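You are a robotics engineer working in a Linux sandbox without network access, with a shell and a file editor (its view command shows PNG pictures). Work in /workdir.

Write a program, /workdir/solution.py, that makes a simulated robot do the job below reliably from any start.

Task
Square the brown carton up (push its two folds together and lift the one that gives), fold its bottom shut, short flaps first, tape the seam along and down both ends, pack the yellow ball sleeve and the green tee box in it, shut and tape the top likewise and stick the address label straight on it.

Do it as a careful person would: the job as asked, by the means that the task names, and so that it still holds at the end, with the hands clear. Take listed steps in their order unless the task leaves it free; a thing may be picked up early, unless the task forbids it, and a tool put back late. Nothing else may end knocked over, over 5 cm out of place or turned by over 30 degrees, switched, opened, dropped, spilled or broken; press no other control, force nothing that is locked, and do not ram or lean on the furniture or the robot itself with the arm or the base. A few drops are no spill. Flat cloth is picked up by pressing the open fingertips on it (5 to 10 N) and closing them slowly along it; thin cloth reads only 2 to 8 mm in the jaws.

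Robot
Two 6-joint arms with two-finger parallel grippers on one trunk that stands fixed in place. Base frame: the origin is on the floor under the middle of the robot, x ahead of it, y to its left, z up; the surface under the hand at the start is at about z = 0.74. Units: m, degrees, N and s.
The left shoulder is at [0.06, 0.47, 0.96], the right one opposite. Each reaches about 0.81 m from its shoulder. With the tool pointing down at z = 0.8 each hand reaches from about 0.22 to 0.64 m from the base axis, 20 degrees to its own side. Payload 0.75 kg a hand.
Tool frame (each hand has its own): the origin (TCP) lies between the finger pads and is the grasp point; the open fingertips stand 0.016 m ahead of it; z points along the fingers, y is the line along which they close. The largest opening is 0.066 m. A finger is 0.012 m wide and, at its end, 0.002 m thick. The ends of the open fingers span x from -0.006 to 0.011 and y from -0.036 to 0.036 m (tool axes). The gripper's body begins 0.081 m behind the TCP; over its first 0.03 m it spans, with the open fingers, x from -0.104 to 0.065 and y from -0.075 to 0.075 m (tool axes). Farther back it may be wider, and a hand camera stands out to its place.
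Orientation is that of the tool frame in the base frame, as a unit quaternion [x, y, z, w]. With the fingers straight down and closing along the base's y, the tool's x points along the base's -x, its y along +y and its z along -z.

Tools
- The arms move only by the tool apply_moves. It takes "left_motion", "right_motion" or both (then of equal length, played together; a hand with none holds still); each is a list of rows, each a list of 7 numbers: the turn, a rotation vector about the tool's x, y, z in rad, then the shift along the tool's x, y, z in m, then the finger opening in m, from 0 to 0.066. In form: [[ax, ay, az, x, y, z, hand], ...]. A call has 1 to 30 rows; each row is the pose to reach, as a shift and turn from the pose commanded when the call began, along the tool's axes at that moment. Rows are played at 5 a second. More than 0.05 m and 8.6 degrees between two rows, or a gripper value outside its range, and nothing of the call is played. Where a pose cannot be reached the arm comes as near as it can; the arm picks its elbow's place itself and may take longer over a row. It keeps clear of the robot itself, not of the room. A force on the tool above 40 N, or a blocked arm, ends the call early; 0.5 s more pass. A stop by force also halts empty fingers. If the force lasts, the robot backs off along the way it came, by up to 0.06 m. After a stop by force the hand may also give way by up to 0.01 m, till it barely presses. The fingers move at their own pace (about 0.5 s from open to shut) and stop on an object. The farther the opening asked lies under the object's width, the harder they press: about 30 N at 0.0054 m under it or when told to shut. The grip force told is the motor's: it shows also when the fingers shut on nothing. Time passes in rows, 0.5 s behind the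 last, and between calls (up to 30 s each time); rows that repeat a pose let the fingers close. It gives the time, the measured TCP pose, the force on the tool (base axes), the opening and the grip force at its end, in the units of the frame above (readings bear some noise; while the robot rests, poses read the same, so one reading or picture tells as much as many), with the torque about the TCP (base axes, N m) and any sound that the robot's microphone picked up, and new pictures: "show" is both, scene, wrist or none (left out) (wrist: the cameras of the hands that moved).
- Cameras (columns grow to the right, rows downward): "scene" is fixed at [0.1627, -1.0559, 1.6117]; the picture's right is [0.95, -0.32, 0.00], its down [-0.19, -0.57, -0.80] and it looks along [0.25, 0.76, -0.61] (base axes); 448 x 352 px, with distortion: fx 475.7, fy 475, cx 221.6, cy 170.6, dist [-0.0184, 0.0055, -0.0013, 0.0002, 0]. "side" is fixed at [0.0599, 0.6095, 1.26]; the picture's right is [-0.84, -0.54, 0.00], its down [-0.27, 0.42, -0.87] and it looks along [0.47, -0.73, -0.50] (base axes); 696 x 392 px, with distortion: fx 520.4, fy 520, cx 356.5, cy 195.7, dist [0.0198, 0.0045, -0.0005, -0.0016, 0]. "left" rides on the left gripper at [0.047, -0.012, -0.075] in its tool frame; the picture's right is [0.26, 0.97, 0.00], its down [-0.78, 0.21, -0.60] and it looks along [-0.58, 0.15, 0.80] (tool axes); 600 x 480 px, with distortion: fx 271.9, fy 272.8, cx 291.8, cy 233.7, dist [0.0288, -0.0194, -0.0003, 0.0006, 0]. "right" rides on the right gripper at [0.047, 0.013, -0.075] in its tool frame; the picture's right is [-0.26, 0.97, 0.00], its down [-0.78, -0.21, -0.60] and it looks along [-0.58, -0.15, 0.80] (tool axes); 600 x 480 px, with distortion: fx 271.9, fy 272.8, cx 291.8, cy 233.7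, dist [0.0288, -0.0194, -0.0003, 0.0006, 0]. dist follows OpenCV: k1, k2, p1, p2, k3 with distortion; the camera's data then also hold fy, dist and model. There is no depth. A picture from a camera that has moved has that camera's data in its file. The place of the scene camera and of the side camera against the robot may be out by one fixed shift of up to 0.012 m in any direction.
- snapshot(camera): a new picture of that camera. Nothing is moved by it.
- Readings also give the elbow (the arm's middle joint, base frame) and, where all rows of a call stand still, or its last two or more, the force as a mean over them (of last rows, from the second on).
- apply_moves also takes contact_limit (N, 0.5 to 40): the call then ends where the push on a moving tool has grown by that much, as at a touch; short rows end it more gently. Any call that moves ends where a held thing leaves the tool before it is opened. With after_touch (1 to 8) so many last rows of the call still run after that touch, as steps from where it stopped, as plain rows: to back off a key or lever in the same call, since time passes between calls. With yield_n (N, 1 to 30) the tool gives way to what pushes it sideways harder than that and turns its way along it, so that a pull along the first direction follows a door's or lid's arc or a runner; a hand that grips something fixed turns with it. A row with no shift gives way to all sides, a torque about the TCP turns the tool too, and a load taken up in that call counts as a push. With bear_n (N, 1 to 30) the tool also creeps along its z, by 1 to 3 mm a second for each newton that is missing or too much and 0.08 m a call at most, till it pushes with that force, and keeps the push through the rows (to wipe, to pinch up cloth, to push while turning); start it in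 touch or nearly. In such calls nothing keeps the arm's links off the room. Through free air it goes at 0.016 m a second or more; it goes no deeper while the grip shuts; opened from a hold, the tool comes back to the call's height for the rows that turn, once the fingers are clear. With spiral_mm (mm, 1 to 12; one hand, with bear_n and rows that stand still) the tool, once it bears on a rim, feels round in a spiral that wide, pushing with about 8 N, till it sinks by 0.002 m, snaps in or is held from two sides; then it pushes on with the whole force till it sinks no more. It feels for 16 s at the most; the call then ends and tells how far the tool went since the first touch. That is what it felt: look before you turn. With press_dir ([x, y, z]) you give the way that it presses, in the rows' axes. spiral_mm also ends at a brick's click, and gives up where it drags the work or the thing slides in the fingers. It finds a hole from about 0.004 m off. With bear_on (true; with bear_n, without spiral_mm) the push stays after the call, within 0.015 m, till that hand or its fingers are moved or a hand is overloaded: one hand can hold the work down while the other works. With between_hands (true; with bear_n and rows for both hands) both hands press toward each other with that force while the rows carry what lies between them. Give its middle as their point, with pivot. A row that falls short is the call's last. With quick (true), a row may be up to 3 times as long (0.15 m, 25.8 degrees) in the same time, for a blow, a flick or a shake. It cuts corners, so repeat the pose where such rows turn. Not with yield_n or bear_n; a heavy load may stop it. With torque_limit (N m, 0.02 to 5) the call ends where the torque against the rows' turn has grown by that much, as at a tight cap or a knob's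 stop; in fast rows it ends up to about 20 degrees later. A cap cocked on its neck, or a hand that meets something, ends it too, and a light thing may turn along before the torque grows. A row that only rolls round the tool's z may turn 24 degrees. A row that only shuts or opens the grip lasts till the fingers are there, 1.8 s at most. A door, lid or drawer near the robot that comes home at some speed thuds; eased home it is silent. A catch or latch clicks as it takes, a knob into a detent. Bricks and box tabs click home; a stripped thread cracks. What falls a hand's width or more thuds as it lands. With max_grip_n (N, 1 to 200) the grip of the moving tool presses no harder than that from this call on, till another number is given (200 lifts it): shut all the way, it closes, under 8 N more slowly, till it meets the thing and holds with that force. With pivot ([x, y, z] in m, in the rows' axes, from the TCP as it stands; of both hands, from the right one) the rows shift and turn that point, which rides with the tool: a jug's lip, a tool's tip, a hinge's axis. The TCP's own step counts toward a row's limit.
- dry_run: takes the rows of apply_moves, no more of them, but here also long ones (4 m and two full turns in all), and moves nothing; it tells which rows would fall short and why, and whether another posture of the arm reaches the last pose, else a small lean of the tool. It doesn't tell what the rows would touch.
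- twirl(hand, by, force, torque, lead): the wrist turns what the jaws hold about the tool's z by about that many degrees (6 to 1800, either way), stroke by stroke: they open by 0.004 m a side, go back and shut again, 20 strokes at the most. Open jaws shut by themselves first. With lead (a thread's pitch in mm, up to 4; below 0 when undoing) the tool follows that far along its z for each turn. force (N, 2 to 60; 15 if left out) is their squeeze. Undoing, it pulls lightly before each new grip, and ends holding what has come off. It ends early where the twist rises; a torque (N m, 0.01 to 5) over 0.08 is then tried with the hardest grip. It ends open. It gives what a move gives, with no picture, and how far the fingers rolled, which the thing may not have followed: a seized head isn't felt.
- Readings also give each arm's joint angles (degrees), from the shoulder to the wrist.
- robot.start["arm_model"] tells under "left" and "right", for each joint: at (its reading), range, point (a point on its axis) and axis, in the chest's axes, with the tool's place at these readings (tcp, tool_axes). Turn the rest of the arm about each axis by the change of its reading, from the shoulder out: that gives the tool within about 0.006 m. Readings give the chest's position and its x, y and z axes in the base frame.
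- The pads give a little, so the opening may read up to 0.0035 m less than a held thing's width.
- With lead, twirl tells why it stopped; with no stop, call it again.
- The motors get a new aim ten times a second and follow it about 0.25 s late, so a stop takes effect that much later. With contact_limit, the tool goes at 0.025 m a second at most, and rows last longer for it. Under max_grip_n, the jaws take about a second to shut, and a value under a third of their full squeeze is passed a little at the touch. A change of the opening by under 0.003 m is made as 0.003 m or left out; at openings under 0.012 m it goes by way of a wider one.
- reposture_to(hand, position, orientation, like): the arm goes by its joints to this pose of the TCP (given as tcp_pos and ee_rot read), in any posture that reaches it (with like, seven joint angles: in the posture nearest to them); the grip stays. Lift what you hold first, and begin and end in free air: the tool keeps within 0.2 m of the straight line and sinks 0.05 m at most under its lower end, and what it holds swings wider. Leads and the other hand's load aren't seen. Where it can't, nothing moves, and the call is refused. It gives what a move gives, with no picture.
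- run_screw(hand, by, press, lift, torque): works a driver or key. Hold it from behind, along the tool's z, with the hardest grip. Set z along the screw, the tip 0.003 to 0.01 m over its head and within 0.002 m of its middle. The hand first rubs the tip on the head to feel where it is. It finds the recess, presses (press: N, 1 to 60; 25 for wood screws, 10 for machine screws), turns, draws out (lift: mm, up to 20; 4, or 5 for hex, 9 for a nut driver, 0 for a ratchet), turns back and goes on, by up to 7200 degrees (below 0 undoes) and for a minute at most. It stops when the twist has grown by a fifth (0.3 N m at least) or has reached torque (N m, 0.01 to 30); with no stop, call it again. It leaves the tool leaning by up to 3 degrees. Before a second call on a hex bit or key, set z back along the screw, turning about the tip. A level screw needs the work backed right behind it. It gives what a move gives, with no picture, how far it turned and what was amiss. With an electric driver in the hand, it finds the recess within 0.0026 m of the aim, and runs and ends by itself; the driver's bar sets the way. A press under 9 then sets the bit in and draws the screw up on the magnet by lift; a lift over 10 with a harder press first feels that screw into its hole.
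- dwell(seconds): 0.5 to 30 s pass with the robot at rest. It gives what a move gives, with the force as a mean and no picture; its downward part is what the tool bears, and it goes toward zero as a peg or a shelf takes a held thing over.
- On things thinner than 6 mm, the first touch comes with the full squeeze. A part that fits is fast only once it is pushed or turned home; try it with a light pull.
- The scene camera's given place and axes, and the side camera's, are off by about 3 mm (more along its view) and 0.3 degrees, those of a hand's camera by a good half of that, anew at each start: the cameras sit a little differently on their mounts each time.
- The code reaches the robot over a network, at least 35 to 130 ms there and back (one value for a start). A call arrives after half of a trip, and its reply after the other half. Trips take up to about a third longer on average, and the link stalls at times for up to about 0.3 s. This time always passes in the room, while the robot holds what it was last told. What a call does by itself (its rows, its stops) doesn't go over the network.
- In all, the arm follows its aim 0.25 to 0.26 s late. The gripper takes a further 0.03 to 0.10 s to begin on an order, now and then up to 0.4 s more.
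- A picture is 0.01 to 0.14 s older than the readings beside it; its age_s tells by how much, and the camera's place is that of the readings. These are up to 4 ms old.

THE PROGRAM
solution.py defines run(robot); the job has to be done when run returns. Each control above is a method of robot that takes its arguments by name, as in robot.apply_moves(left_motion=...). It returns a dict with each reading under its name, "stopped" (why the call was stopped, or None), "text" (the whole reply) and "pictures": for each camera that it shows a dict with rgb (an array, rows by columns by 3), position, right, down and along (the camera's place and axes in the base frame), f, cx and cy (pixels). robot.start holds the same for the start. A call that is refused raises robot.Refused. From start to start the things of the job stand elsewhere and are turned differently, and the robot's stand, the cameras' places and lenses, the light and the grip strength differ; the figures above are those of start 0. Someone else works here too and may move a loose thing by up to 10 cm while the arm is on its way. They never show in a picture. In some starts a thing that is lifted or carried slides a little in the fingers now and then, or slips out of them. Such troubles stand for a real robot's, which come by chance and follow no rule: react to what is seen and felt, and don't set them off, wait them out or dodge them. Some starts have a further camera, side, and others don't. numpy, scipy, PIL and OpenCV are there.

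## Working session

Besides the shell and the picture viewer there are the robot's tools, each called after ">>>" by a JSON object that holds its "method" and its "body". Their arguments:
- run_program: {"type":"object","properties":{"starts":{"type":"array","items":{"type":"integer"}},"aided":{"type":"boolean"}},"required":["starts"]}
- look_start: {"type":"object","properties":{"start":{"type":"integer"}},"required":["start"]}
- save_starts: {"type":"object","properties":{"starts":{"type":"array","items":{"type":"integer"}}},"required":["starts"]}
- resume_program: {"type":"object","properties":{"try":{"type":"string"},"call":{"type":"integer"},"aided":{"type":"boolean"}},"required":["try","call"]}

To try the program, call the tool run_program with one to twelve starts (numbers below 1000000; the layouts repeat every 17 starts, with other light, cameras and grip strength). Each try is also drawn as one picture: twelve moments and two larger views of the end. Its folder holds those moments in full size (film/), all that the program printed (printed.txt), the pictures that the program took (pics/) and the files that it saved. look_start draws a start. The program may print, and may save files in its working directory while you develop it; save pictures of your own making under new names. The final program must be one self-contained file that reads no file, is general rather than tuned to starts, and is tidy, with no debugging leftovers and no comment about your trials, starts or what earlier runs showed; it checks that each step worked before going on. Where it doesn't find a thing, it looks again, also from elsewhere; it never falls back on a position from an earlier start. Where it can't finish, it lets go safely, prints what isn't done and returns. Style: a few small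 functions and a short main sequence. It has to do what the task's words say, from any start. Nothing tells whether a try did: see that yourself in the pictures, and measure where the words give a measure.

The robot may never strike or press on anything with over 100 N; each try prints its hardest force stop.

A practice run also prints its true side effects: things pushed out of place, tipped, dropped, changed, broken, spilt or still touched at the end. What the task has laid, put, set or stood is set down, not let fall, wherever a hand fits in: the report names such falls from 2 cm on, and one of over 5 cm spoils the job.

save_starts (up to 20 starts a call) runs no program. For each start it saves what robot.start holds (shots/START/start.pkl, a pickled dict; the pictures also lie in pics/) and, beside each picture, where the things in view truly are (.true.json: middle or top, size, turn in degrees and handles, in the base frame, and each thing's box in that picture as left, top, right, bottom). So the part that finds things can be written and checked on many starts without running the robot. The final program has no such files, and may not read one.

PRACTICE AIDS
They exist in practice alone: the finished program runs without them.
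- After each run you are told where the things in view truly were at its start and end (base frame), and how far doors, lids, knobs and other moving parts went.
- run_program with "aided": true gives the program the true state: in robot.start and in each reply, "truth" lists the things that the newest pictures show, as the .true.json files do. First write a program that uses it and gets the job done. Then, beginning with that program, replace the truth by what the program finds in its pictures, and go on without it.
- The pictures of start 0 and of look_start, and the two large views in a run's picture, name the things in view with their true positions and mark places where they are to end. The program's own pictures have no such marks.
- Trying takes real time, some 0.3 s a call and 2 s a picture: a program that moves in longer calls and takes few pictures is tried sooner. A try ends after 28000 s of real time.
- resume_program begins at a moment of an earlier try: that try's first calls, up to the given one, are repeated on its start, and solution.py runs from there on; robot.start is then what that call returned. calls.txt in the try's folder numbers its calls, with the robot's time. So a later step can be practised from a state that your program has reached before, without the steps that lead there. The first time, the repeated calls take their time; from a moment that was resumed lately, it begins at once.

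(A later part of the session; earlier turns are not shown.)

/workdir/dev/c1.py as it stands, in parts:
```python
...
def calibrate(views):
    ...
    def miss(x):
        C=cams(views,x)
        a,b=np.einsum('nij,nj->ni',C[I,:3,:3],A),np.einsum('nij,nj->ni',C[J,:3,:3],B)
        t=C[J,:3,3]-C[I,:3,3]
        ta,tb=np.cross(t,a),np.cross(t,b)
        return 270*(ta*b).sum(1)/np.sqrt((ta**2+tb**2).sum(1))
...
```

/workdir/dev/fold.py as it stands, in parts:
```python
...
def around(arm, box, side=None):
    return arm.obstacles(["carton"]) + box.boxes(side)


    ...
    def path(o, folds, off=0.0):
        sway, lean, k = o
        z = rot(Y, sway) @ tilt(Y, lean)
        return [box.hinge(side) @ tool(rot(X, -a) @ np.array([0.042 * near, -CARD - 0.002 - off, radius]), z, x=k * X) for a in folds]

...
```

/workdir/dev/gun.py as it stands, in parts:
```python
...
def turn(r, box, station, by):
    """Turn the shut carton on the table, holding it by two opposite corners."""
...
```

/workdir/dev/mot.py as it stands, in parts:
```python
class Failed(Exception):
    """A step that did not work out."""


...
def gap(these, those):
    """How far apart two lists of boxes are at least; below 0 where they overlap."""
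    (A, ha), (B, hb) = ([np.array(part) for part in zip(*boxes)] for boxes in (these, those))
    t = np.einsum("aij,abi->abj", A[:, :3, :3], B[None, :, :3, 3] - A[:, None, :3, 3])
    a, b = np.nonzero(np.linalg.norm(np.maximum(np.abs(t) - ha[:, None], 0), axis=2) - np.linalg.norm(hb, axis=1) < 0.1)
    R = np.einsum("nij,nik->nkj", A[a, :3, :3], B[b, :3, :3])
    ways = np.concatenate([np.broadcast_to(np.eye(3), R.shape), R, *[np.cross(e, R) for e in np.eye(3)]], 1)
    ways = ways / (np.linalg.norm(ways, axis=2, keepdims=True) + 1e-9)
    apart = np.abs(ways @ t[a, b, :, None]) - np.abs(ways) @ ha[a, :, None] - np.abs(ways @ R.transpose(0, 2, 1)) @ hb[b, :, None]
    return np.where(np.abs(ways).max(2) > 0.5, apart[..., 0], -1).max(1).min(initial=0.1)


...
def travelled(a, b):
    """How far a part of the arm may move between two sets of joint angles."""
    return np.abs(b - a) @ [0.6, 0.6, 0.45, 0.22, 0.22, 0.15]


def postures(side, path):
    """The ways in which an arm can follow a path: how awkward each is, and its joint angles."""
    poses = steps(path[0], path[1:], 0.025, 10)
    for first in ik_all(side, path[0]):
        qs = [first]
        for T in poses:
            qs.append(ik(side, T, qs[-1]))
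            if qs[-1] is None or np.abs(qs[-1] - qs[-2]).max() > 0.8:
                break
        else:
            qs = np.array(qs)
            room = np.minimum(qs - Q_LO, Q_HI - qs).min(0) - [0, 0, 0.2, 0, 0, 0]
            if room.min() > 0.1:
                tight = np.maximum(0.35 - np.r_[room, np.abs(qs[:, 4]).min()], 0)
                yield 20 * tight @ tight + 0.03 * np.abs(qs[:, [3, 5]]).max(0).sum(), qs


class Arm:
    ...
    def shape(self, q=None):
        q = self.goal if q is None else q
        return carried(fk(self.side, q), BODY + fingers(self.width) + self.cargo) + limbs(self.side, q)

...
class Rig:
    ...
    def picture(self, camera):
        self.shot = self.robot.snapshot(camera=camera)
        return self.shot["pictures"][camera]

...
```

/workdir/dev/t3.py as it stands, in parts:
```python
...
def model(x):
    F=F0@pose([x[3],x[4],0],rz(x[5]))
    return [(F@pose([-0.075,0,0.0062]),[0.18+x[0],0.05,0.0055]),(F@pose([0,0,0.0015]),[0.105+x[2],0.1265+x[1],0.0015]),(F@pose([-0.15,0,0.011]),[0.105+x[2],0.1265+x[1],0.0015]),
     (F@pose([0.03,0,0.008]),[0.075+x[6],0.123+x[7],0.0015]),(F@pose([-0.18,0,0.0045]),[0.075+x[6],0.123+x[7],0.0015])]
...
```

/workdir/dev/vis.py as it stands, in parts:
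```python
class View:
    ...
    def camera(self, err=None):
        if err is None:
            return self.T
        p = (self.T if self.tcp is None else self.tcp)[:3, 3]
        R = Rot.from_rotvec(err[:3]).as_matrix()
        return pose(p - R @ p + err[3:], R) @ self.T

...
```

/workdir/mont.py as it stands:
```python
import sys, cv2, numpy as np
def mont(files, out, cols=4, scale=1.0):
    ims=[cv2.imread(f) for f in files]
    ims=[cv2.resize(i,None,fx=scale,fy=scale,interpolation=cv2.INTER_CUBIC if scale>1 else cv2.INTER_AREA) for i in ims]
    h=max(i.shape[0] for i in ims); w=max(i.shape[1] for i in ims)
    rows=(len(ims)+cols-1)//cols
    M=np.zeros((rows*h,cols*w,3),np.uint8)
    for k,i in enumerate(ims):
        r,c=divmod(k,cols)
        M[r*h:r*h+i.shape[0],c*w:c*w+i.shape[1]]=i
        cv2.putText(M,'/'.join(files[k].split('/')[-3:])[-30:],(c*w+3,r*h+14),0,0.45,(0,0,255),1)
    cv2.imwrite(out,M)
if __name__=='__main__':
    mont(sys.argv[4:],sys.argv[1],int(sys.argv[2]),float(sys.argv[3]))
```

```bash
cd /workdir/new; cat > a_geom.py <<'EOF'
"""Set up a flat carton, pack it, tape it and label it, with two arms and their cameras.

Lengths are in metres and angles in degrees, but joint angles and rotation vectors are in radians.
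A pose is a 4 x 4 matrix in the base frame. A box is a pair of a pose and three half sizes.
"""
import copy
from itertools import combinations, product

import cv2
import numpy as np
from scipy.spatial.transform import Rotation

X, Y, Z = np.eye(3)
TABLE = 0.74
RANDOM = np.random.default_rng(0)


class Failed(Exception):
    """A step that did not work out."""


# ---------------------------------------------------------------- geometry

def unit(v):
    return np.asarray(v, float) / np.linalg.norm(v, axis=-1, keepdims=True)


def turned(rotation_vector):
    return cv2.Rodrigues(np.asarray(rotation_vector, float))[0]


def rot(axis, degrees):
    return turned(unit(axis) * np.radians(degrees))


def rotvec(R):
    return Rotation.from_matrix(R[:3, :3]).as_rotvec()


def heading(degrees):
    return rot(Z, degrees) @ X


def bearing(v):
    return np.degrees(np.arctan2(v[1], v[0]))


def tilt(toward, degrees):
    """Straight down, but leaning toward a level direction."""
    return unit(toward) * np.sin(np.radians(degrees)) - Z * np.cos(np.radians(degrees))


def axes(z, x=None, y=None):
    """The rotation with this z axis and, as nearly as may be, this x or y axis."""
    z = unit(z)
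    y = unit(np.cross(z, x) if y is None else y - z * np.dot(y, z))
    return np.column_stack([np.cross(y, z), y, z])


def pose(position=(0, 0, 0), R=np.eye(3)):
    T = np.eye(4)
    T[:3, :3], T[:3, 3] = R, position
    return T


def inv(T):
    return pose(-T[:3, :3].T @ T[:3, 3], T[:3, :3].T)


def at(T, points):
    return np.asarray(points, float) @ T[:3, :3].T + T[:3, 3]


def moved(T, shift):
    return pose(T[:3, 3] + shift, T[:3, :3])


def distance(A, B):
    return np.linalg.norm(A[:3, 3] - B[:3, 3])


def angle(A, B):
    return np.degrees(np.arccos(np.clip(((A[:3, :3] * B[:3, :3]).sum() - 1) / 2, -1, 1)))


def blend(A, B, share):
    return pose((1 - share) * A[:3, 3] + share * B[:3, 3], A[:3, :3] @ turned(share * rotvec(inv(A) @ B)))


def steps(A, goals, step, turn):
    """Poses that lead from A through the goals, at most this far apart."""
    out = []
    for B in goals:
        n = int(np.ceil(max(distance(A, B) / step, angle(A, B) / turn, 1)))
        out += [blend(A, B, (k + 1) / n) for k in range(n)]
        A = B
    return out


def block(corner, opposite):
    return pose((np.array(corner) + opposite) / 2), np.abs(np.array(opposite) - corner) / 2


def carried(T, boxes):
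    return [(T @ B, half) for B, half in boxes]


def stacked(boxes):
    return [np.array(part) for part in zip(*boxes)]


def place(boxes, owner, local):
    """Points in the boxes, each given by its box's index and by coordinates from -1 to 1."""
    T, half = stacked(boxes)
    return np.einsum("nij,nj->ni", T[owner, :3, :3], local * half[owner]) + T[owner, :3, 3]


def corners(boxes):
    signs = np.array(list(product((-1, 1), repeat=3)))
    return place(boxes, np.repeat(np.arange(len(boxes)), 8), np.tile(signs, (len(boxes), 1)))


def gap(these, those):
    """How far apart two lists of boxes are at least, up to 0.1; below 0 where they overlap."""
    (A, half_a), (B, half_b) = stacked(these), stacked(those)
    between = np.einsum("aij,abi->abj", A[:, :3, :3], B[None, :, :3, 3] - A[:, None, :3, 3])
    outside = np.linalg.norm(np.maximum(np.abs(between) - half_a[:, None], 0), axis=2)
    a, b = np.nonzero(outside - np.linalg.norm(half_b, axis=1) < 0.1)
    R = np.einsum("nij,nik->nkj", A[a, :3, :3], B[b, :3, :3])
    ways = np.concatenate([np.broadcast_to(np.eye(3), R.shape), R, *[np.cross(e, R) for e in np.eye(3)]], 1)
    ways = ways / (np.linalg.norm(ways, axis=2, keepdims=True) + 1e-9)
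    apart = (np.abs(ways @ between[a, b, :, None]) - np.abs(ways) @ half_a[a, :, None]
             - np.abs(ways @ R.transpose(0, 2, 1)) @ half_b[b, :, None])
    return np.where(np.abs(ways).max(2) > 0.5, apart[..., 0], -1).max(1).min(initial=0.1)


def first_hit(boxes, origin, rays):
    """How far along each ray the nearest of the boxes lies; inf where there is none."""
    nearest = np.full(len(rays), np.inf)
    for T, half in boxes:
        start, way = at(inv(T), origin), rays @ T[:3, :3] + 1e-12
        a, b = (-half - start) / way, (half - start) / way
        enter, leave = np.minimum(a, b).max(1), np.maximum(a, b).min(1)
        nearest = np.where((0 < enter) & (enter < leave), np.minimum(nearest, enter), nearest)
    return nearest


# ---------------------------------------------------------------- kinematics

SIDES = ("left", "right")
SIGN = {"left": -1.0, "right": 1.0}
SHOULDER = {"left": np.array([0.06, 0.47, 0.96]), "right": np.array([0.06, -0.47, 0.96])}
UPPER_ARM, FOREARM, HAND = np.array([0.0595, 0, 0.3]), 0.3, 0.2
LOWEST, HIGHEST = np.radians([[-175, -104, 2, -175, -105, -175], [175, 70, 178, 175, 126, 175]])
HOME = np.radians([15, -5, 90, 0, 85, 0])
OPEN = 0.066
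PALM = [block([-0.022, -0.075, -0.072], [0.022, 0.075, -0.1]), block([0.022, -0.03, -0.073], [0.065, 0.03, -0.1]),
        block([-0.115, -0.035, -0.09], [-0.04, 0.035, -0.137]), block([-0.03, -0.03, -0.1], [0.03, 0.03, -0.22])]


def tool(tip, z, x=None, y=None):
    """The tool pose that has its fingertips at this point."""
    R = axes(z, x, y)
    return pose(tip - 0.016 * R[:, 2], R)


def backed(T, by):
    return T @ pose(-by * Z)


def chain(side, q):
    """The elbow's place, the wrist's place and the tool's pose at these joint angles."""
    R = turned(SIGN[side] * q[0] * Z) @ turned(q[1] * Y)
    elbow = SHOULDER[side] + R @ UPPER_ARM
    R = R @ turned(q[2] * Y)
    wrist = elbow + FOREARM * R[:, 2]
    R = R @ turned(SIGN[side] * q[3] * Z) @ turned(q[4] * Y) @ turned(SIGN[side] * q[5] * Z)
    return elbow, wrist, pose(wrist + HAND * R[:, 2], R)


def forward(side, q):
    return chain(side, q)[2]


def solutions(side, T):
    """All joint angles, with the elbow up, that give this tool pose."""
    reach = T[:3, 3] - HAND * T[:3, 2] - SHOULDER[side]
    upper, crook = np.linalg.norm(UPPER_ARM), np.arctan2(UPPER_ARM[0], UPPER_ARM[2])
    cosine = (reach @ reach - upper ** 2 - FOREARM ** 2) / (2 * upper * FOREARM)
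    if abs(cosine) > 1:
        return []
    bend, yaw = np.arccos(cosine), np.arctan2(reach[1], reach[0])
    lift = np.arctan2(np.hypot(*reach[:2]), reach[2]) - np.arctan2(FOREARM * np.sin(bend), upper + FOREARM * cosine)
    M, s = (turned(yaw * Z) @ turned((lift + bend) * Y)).T @ T[:3, :3], SIGN[side]
    both = [np.array([s * yaw, lift - crook, bend + crook, s * np.arctan2(k * M[1, 2], k * M[0, 2]),
                      k * np.arccos(np.clip(M[2, 2], -1, 1)), s * np.arctan2(k * M[2, 1], -k * M[2, 0])])
            for k in (1, -1)]
    return [q for q in both if np.all(LOWEST <= q) and np.all(q <= HIGHEST)]


def follow(side, q, poses):
    """The joint angles that lead on from q through the poses, or None."""
    out = []
    for T in poses:
        near = [p for p in solutions(side, T) if np.abs(p - q).max() < 0.9]
        if not near:
            return None
        q = near[0]
        out.append(q)
    return out


def postures(side, path):
    """The ways in which an arm can follow a path: how awkward each is, and its joint angles."""
    if not all(solutions(side, T) for T in path):
        return
    poses = steps(path[0], path, 0.025, 10)
    for first in solutions(side, path[0]):
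        qs = follow(side, first, poses)
        if qs:
            room = np.minimum(qs - LOWEST, HIGHEST - qs).min(0) - [0, 0, 0.2, 0, 0, 0]
            tight = np.maximum(0.35 - np.r_[room, np.abs(qs)[:, 4].min()], 0)
            if room.min() > 0.1:
                yield 20 * tight @ tight + 0.03 * np.abs(qs)[:, [3, 5]].max(0).sum(), qs


def joint_lag(side, q, way, load, push):
    """How far each joint rests from its command: last moved that way, with a load in kg, pushing with a force."""
    def work(q):
        elbow, wrist, T = chain(side, q)
        weight = 9.8 * (1.1 * elbow[2] + 0.9 * wrist[2] + 0.9 * (T[2, 3] - 0.09 * T[2, 2]))
        return np.array([weight, T[:3, 3] @ (push + 9.8 * load * Z)])

    own, outer = (work(q) - [work(q + 1e-4 * u) for u in np.eye(6)]).T / 1e-4
    friction = [0.1, 0.12, 0.2, 0.22, 0.22, 0.2] + np.abs(own) * [0, 0.06, 0.055, 0, 0, 0]
    sag = own * [0, 0.106, 0.105, 0.5, 0.33, 0] + outer * [0.72, 0.17, 0.17, 0.55, 0.4, 0.5]
    return np.radians(sag - way * friction)


def travelled(a, b):
    """How far a part of the arm may move between two sets of joint angles."""
    return np.abs(b - a) @ [0.6, 0.6, 0.45, 0.22, 0.22, 0.15]


def fingers(width):
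    sections = (0.01, 0.006, 0.016, -0.005), (0.018, 0.015, -0.005, -0.03), (0.026, 0.024, -0.03, -0.072)
    return [block([-x, k * width / 2, front], [x, k * (width / 2 + y), back])
            for k in (1, -1) for x, y, front, back in sections]


def limb(a, b):
    R = axes(b - a, y=np.cross(b - a, Z + 1e-3 * X))
    return pose((a + b) / 2, R), np.array([0.03, 0.03, np.linalg.norm(b - a) / 2 + 0.02])
EOF
cat > b_vision.py <<'EOF'


# ---------------------------------------------------------------- vision

def sample(image, pixels):
    pixels = np.asarray(pixels, np.float32)
    rows = pixels.reshape(-1, pixels.shape[-2], 2)
    values = cv2.remap(image, rows[..., 0], rows[..., 1], cv2.INTER_LINEAR)
    return values.reshape(pixels.shape[:-1] + image.shape[2:])


class Camera:
    """A lens, its pose (on the tool, for a hand's camera) and the colour in which it shows the table."""

    def __init__(self, name, picture, mount):
        self.name, self.mount, self.white = name, mount, np.zeros(3)
        self.size = np.shape(picture["rgb"])[:2]
        self.K = np.array([[picture["f"], 0, picture["cx"]], [0, picture.get("fy", picture["f"]), picture["cy"]], Z])
        self.dist = np.array(picture.get("dist", np.zeros(5)), float)

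    def pixels(self, points):
        x, y = np.moveaxis(points[..., :2] / np.maximum(points[..., 2:], 0.002), -1, 0)
        k1, k2, p1, p2, _ = self.dist
        r2 = np.minimum(x * x + y * y, 2.2)
        scale = 1 + k1 * r2 + k2 * r2 * r2 + 2 * (p1 * np.clip(y, -2, 2) + p2 * np.clip(x, -2, 2))
        pixels = np.stack([x * scale + p2 * r2, y * scale + p1 * r2], -1) * np.diag(self.K)[:2] + self.K[:2, 2]
        return np.where(points[..., 2:] > 0, pixels, -1e4)

    def rays(self, pixels):
        flat = cv2.undistortPoints(np.asarray(pixels, float).reshape(-1, 1, 2), self.K, self.dist)[:, 0]
        return unit(np.column_stack([flat, np.ones(len(flat))]))


class View:
    """What a camera sees from the pose T; `free` is where no part of the robot is in the picture."""

    def __init__(self, camera, T, robot_parts):
        self.camera, self.T = camera, T
        self.free = np.ones(camera.size, np.uint8)
        for part in robot_parts:
            points = at(inv(T), part)
            if points[:, 2].max() > 0.005:
                points[:, 2] = np.maximum(points[:, 2], 0.005)
                cv2.fillConvexPoly(self.free, cv2.convexHull(camera.pixels(points).astype(np.int32)), 0)
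        self.free = cv2.erode(self.free, np.ones((9, 9), np.uint8))

    def develop(self, picture):
        """Take in the picture. A tint is the logarithm of red over green, green over blue and brightness."""
        self.rgb = np.asarray(picture["rgb"])
        logs = np.log(cv2.GaussianBlur(self.rgb.astype(np.float32), (0, 0), 0.9) + 6)
        self.tint = (logs @ [[1, 0, 1 / 3], [-1, 1, 1 / 3], [0, -1, 1 / 3]] - self.camera.white).astype(np.float32)
        return self

    def project(self, points):
        return self.camera.pixels(at(inv(self.T), points))

    def sees(self, points):
        return sample(self.free, self.project(points)) > 0

    def hits(self, boxes, pixels):
        return first_hit(boxes, self.T[:3, 3], self.camera.rays(pixels) @ self.T[:3, :3].T)

    def likeness(self, colour):
        """From 1 where the picture has this colour to -1 where it has another; 0 where the robot is."""
        unlike = (((self.tint - colour.tint) / colour.spread) ** 2).sum(-1)
        return ((2 / (1 + unlike ** 2) - 1) * self.free).astype(np.float32)


class Colour:
    """A tint, how much it may vary, and the mix of tints that best sets it off from what is around."""

    def __init__(self, tint, spread, contrast):
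        self.tint, self.spread, self.contrast = np.array([tint, spread, contrast], np.float32)


def solve(misses, x, spread, scale, weight=1.0):
    """One robust least squares step for values x, which are expected within `spread` of zero."""
    free = np.flatnonzero(spread)
    miss = misses(x)
    slopes = np.column_stack([(misses(x + 1e-3 * spread * u) - miss) / 1e-3 for u in np.eye(len(x))[free]])
    weighed = slopes.T * weight / (1 + (miss / scale) ** 2) ** 2
    step = np.zeros(len(x))
    step[free] = np.linalg.solve(weighed @ slopes + np.eye(len(free)), weighed @ miss + x[free] / spread[free])
    return x - spread * step


def matches(views):
    """Features that two of the views share: for each, the two views' indices and its ray in each camera."""
    sift, features, found = cv2.SIFT_create(contrastThreshold=0.02), [], []
    for index, view in enumerate(views):
        points, looks = sift.detectAndCompute(cv2.cvtColor(view.rgb, cv2.COLOR_RGB2GRAY), view.free)
        if len(points) > 1:
            features.append((index, view.camera.rays([p.pt for p in points]), unit(np.sqrt(looks)).astype(np.float32)))
    for (i, rays_i, looks_i), (j, rays_j, looks_j) in combinations(features, 2):
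        unlike = 1 - looks_i @ looks_j.T
        best, (first, second) = unlike.argmin(1), np.partition(unlike, 1, axis=1)[:, :2].T
        sure = np.flatnonzero((unlike.argmin(0)[best] == np.arange(len(best))) & (first < 0.64 * second))
        found.append((np.full(len(sure), i), np.full(len(sure), j), rays_i[sure], rays_j[best[sure]]))
    return [np.concatenate(part) for part in zip(*found)]


def bundle(views, poses, spread):
    """Find x so that the views, at poses(x), agree on their features; gives x and the features' places."""
    i, j, rays_i, rays_j = matches(views)

    def rays(x):
        T = np.array(poses(x))
        a, b = np.einsum("nij,nj->ni", T[i, :3, :3], rays_i), np.einsum("nij,nj->ni", T[j, :3, :3], rays_j)
        return T[i, :3, 3], T[j, :3, 3] - T[i, :3, 3], a, b

    def misses(x):
        _, base, a, b = rays(x)
        across_a, across_b = np.cross(base, a), np.cross(base, b)
        return 270 * (across_a * b).sum(1) / np.sqrt((across_a ** 2 + across_b ** 2).sum(1) + 1e-12)

    x = np.zeros(len(spread))
    for scale in (40, 30, 20, 14, 10, 7, 5, 3, 2, 1.5, 1, 1, 1, 1):
        x = solve(misses, x, spread, scale, scale ** -2)
    origin, base, a, b = rays(x)
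    normal = np.cross(a, b)
    depth = (np.cross(base, b) * normal).sum(1) / ((normal ** 2).sum(1) + 1e-12)
    good = (np.abs(misses(x)) < 1) & (depth > 0) & (np.linalg.norm(normal, axis=1) > 0.1)
    return x, (origin + depth[:, None] * a)[good]


def scatter(boxes, count):
    """Points spread through the boxes, more of them in the larger ones."""
    area = np.array([np.sort(half)[1:].prod() for _, half in boxes])
    return place(boxes, RANDOM.choice(len(boxes), count, p=area / area.sum()), RANDOM.uniform(-1, 1, (count, 3)))


def search(views, colour, boxes, centre, spread):
    """Slide and turn the boxes to where the views show the colour; gives the shift along x and y and the turn."""
    images = [cv2.GaussianBlur(view.likeness(colour), (0, 0), 2) for view in views]
    points = scatter(boxes, 80) - centre
    tries = RANDOM.uniform(-1, 1, (int(400 + 1e4 * spread[0] * spread[1]), 3)) * spread
    tries[0] = 0
    for blur in 0.75 ** np.arange(9):
        flat = (points @ [1, 1j, 0]) * np.exp(1j * tries[:, 2:]) + tries[:, :2] @ [[1], [1j]]
        placed = centre + np.stack(np.broadcast_arrays(flat.real, flat.imag, points[:, 2]), -1)
        score = sum(sample(image, view.project(placed)).mean(1) for view, image in zip(views, images))
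        best = tries[np.argsort(-score)[:20]]
        tries = np.vstack([best, np.repeat(best, 10, 0) + RANDOM.normal(size=(200, 3)) * blur * [0.02, 0.02, spread[2] / 4]])
    return best[0]


def edge_points(boxes, spacing=0.006):
    """Points along the boxes' edges, as `place` takes them, and each one's direction."""
    owner, local, along = [], [], []
    for (index, (_, half)), k in product(enumerate(boxes), range(3)):
        n = int(2 * half[k] / spacing)
        for a, b in product((1, -1), repeat=2) if n > 1 else ():
            local += [np.roll([(2 * np.arange(n) + 1) / n - 1, [a] * n, [b] * n], k, axis=0).T]
            owner, along = owner + [index] * n, along + [np.eye(3)[k]] * n
    return np.array(owner), np.vstack(local), np.array(along)


def outline(view, boxes, others):
    """The edge points that lie on the boxes' outline in a view, with their pixels and outward directions."""
    owner, local, along = edge_points(boxes)
    points = place(boxes, owner, local)
    pixels = view.project(points)
    out = unit((view.project(place(boxes, owner, local + 0.01 * along)) - pixels + 1e-9) @ [[0, -1], [1, 0]])
    ahead, behind = (np.isfinite(view.hits(boxes, pixels + k * out)) for k in (0.4, -0.4))
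    out[ahead] *= -1
    keep = (ahead != behind) & np.isinf(view.hits(boxes, pixels + 4 * out)) & view.sees(points)
    keep &= first_hit(others, view.T[:3, 3], points - view.T[:3, 3]) > 1
    return owner[keep], local[keep], pixels[keep], out[keep]


def seek_edges(view, colour, pixels, out, reach):
    """From each pixel, the place along its direction where the colour ends, and whether there is one."""
    offsets = np.arange(-reach - 2, reach + 3)
    lines, across = pixels[:, None] + offsets[:, None] * out[:, None], out[:, None, ::-1] * [1, -1]
    values = sum(sample(view.tint, lines + k * across) for k in (-1.5, 0, 1.5)) @ colour.contrast / 3
    free = sample(view.free, lines) > 0
    fall = (values[:, :-2] - values[:, 2:]) * (free[:, :-2] & free[:, 2:])
    before, here, after = fall[:, :-2], fall[:, 1:-1], fall[:, 2:]
    merit = (np.minimum(here, 0.2) + 0.3 * here) * np.exp(-0.5 * (offsets[2:-2] / reach) ** 2)
    best = np.arange(len(pixels)), np.argmax(merit * (here >= np.maximum(before, after)), 1)
    fine = np.clip(0.5 * (after - before)[best] / np.maximum((2 * here - before - after)[best], 1e-6), -0.5, 0.5)
    return pixels + (offsets[2:-2][best[1]] + fine)[:, None] * out, here[best] > 0.07


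def fit(views, colour, model, spread, others):
    """Find x so that the boxes model(x) have the outline that the views show; gives x and the share that fits."""
    x = np.zeros(len(spread))
    for reach in (20, 14, 10, 6, 4, 3):
        edges, count = [], 1
        for view in views:
            owner, local, pixels, out = outline(view, model(x), others)
            if len(owner):
                found, clear = seek_edges(view, colour, pixels, out, reach)
                edges.append((view, owner[clear], local[clear], found[clear], out[clear]))
                count += len(owner)

        def misses(x):
            boxes = model(x)
            return np.concatenate([[]] + [((view.project(place(boxes, owner, local)) - found) * out).sum(1)
                                          for view, owner, local, found, out in edges])

        for _ in range(2):
            x = solve(misses, x, spread, max(1.5, reach / 3), 0.05)
    return x, (np.abs(misses(x)) < 2.5).sum() / max(count, 30)
EOF
cd /workdir; ls -la --time-style=full-iso runs/07*/ | head -40; head -5 runs/071_start13/calls.txt; tail -3 runs/071_start13/calls.txt; ls runs/063_start13/pics | head -30; ls runs/043_start13/pics runs/044_start13/pics | head -40
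```

```text
runs/070_start13/:
total 804
drwxr-xr-x  4 agent agent   4096 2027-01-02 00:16:29.906415768 +0000 .
drwxr-xr-x 76 agent agent   4096 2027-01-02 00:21:57.758429597 +0000 ..
-rw-r--r--  1 agent agent   4639 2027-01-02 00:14:45.870765594 +0000 begin.txt
-rw-r--r--  1 agent agent  21585 1970-01-01 00:00:00.000000000 +0000 calls.txt
-rw-r--r--  1 agent agent   8318 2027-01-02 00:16:06.616767098 +0000 data.pkl
drwxr-xr-x  2 agent agent   4096 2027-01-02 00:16:29.898415768 +0000 film
-rw-r--r--  1 agent agent 692259 1970-01-01 00:00:00.000000000 +0000 film.png
-rw-r--r--  1 agent agent   3598 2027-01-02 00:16:12.182415021 +0000 log.txt
drwxr-xr-x  2 agent agent   4096 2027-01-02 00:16:12.177622135 +0000 pics
-rw-r--r--  1 agent agent      0 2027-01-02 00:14:45.402411361 +0000 printed.txt
-rw-r--r--  1 agent agent  57684 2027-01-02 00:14:45.082687490 +0000 solution.py

runs/071_start13/:
total 15992
drwxr-xr-x  4 agent agent     4096 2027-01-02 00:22:49.554431781 +0000 .
drwxr-xr-x 76 agent agent     4096 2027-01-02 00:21:57.758429597 +0000 ..
-rw-r--r--  1 agent agent     6033 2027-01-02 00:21:57.557940140 +0000 begin.txt
-rw-r--r--  1 agent agent 15193302 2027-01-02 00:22:44.262431558 +0000 cal.pkl
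-rw-r--r--  1 agent agent      945 1970-01-01 00:00:00.000000000 +0000 calls.txt
drwxr-xr-x  2 agent agent     4096 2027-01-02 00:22:49.542431781 +0000 film
-rw-r--r--  1 agent agent  1096544 1970-01-01 00:00:00.000000000 +0000 film.png
-rw-r--r--  1 agent agent      549 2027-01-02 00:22:38.094431298 +0000 log.txt
drwxr-xr-x  2 agent agent     4096 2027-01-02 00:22:44.217915754 +0000 pics
-rw-r--r--  1 agent agent        0 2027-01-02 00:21:57.212800363 +0000 printed.txt
-rw-r--r--  1 agent agent    45622 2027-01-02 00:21:56.685654276 +0000 solution.py

runs/071_start16/:
total 15976
drwxr-xr-x  4 agent agent     4096 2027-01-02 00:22:52.970431925 +0000 .
drwxr-xr-x 76 agent agent     4096 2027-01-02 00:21:57.758429597 +0000 ..
-rw-r--r--  1 agent agent     6075 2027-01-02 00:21:58.434429625 +0000 begin.txt
-rw-r--r--  1 agent agent 15192903 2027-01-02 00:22:47.590431699 +0000 cal.pkl
-rw-r--r--  1 agent agent      945 1970-01-01 00:00:00.000000000 +0000 calls.txt
drwxr-xr-x  2 agent agent     4096 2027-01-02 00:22:52.962431925 +0000 film
-rw-r--r--  1 agent agent  1078862 1970-01-01 00:00:00.000000000 +0000 film.png
-rw-r--r--  1 agent agent      549 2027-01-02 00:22:41.826431455 +0000 log.txt
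drwxr-xr-x  2 agent agent     4096 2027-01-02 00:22:47.569769661 +0000 pics
-rw-r--r--  1 agent agent        0 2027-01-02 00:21:58.126429612 +0000 printed.txt
1 1.7 s reposture_to
2 2.8 s reposture_to
3 4.0 s reposture_to
4 4.0 s snapshot
5 6.1 s reposture_to
43 42.0 s snapshot
44 42.1 s snapshot
45 42.2 s snapshot
725_side.json
725_side.png
727_side.json
727_side.png
739_scene.json
739_scene.png
742_scene.json
742_scene.png
744_scene.json
744_scene.png
746_scene.json
746_scene.png
748_scene.json
748_scene.png
750_scene.json
750_scene.png
754_scene.json
754_scene.png
756_scene.json
756_scene.png
758_scene.json
758_scene.png
760_scene.json
760_scene.png
769_scene.json
769_scene.png
773_scene.json
773_scene.png
776_scene.json
776_scene.png
runs/043_start13/pics:
301_side.json
301_side.png
304_side.json
304_side.png
311_side.json
311_side.png
313_side.json
313_side.png
319_side.json
319_side.png
323_side.json
323_side.png
324_side.json
324_side.png
331_right.json
331_right.png
333_right.json
333_right.png
336_right.json
336_right.png
341_right.json
341_right.png
342_left.json
342_left.png
343_side.json
343_side.png

runs/044_start13/pics:
344_side.json
344_side.png
346_scene.json
346_scene.png
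348_scene.json
348_scene.png
350_scene.json
350_scene.png
352_scene.json
352_scene.png
354_scene.json
```

```bash
cd /workdir; wc -l new/*; python3 mont.py v/a.png 3 1 runs/043_start13/pics/33{1,3,6}_right.png runs/043_start13/pics/341_right.png runs/043_start13/pics/342_left.png runs/043_start13/pics/343_side.png
```

```text
  253 new/a_geom.py
  204 new/b_vision.py
  457 total
```

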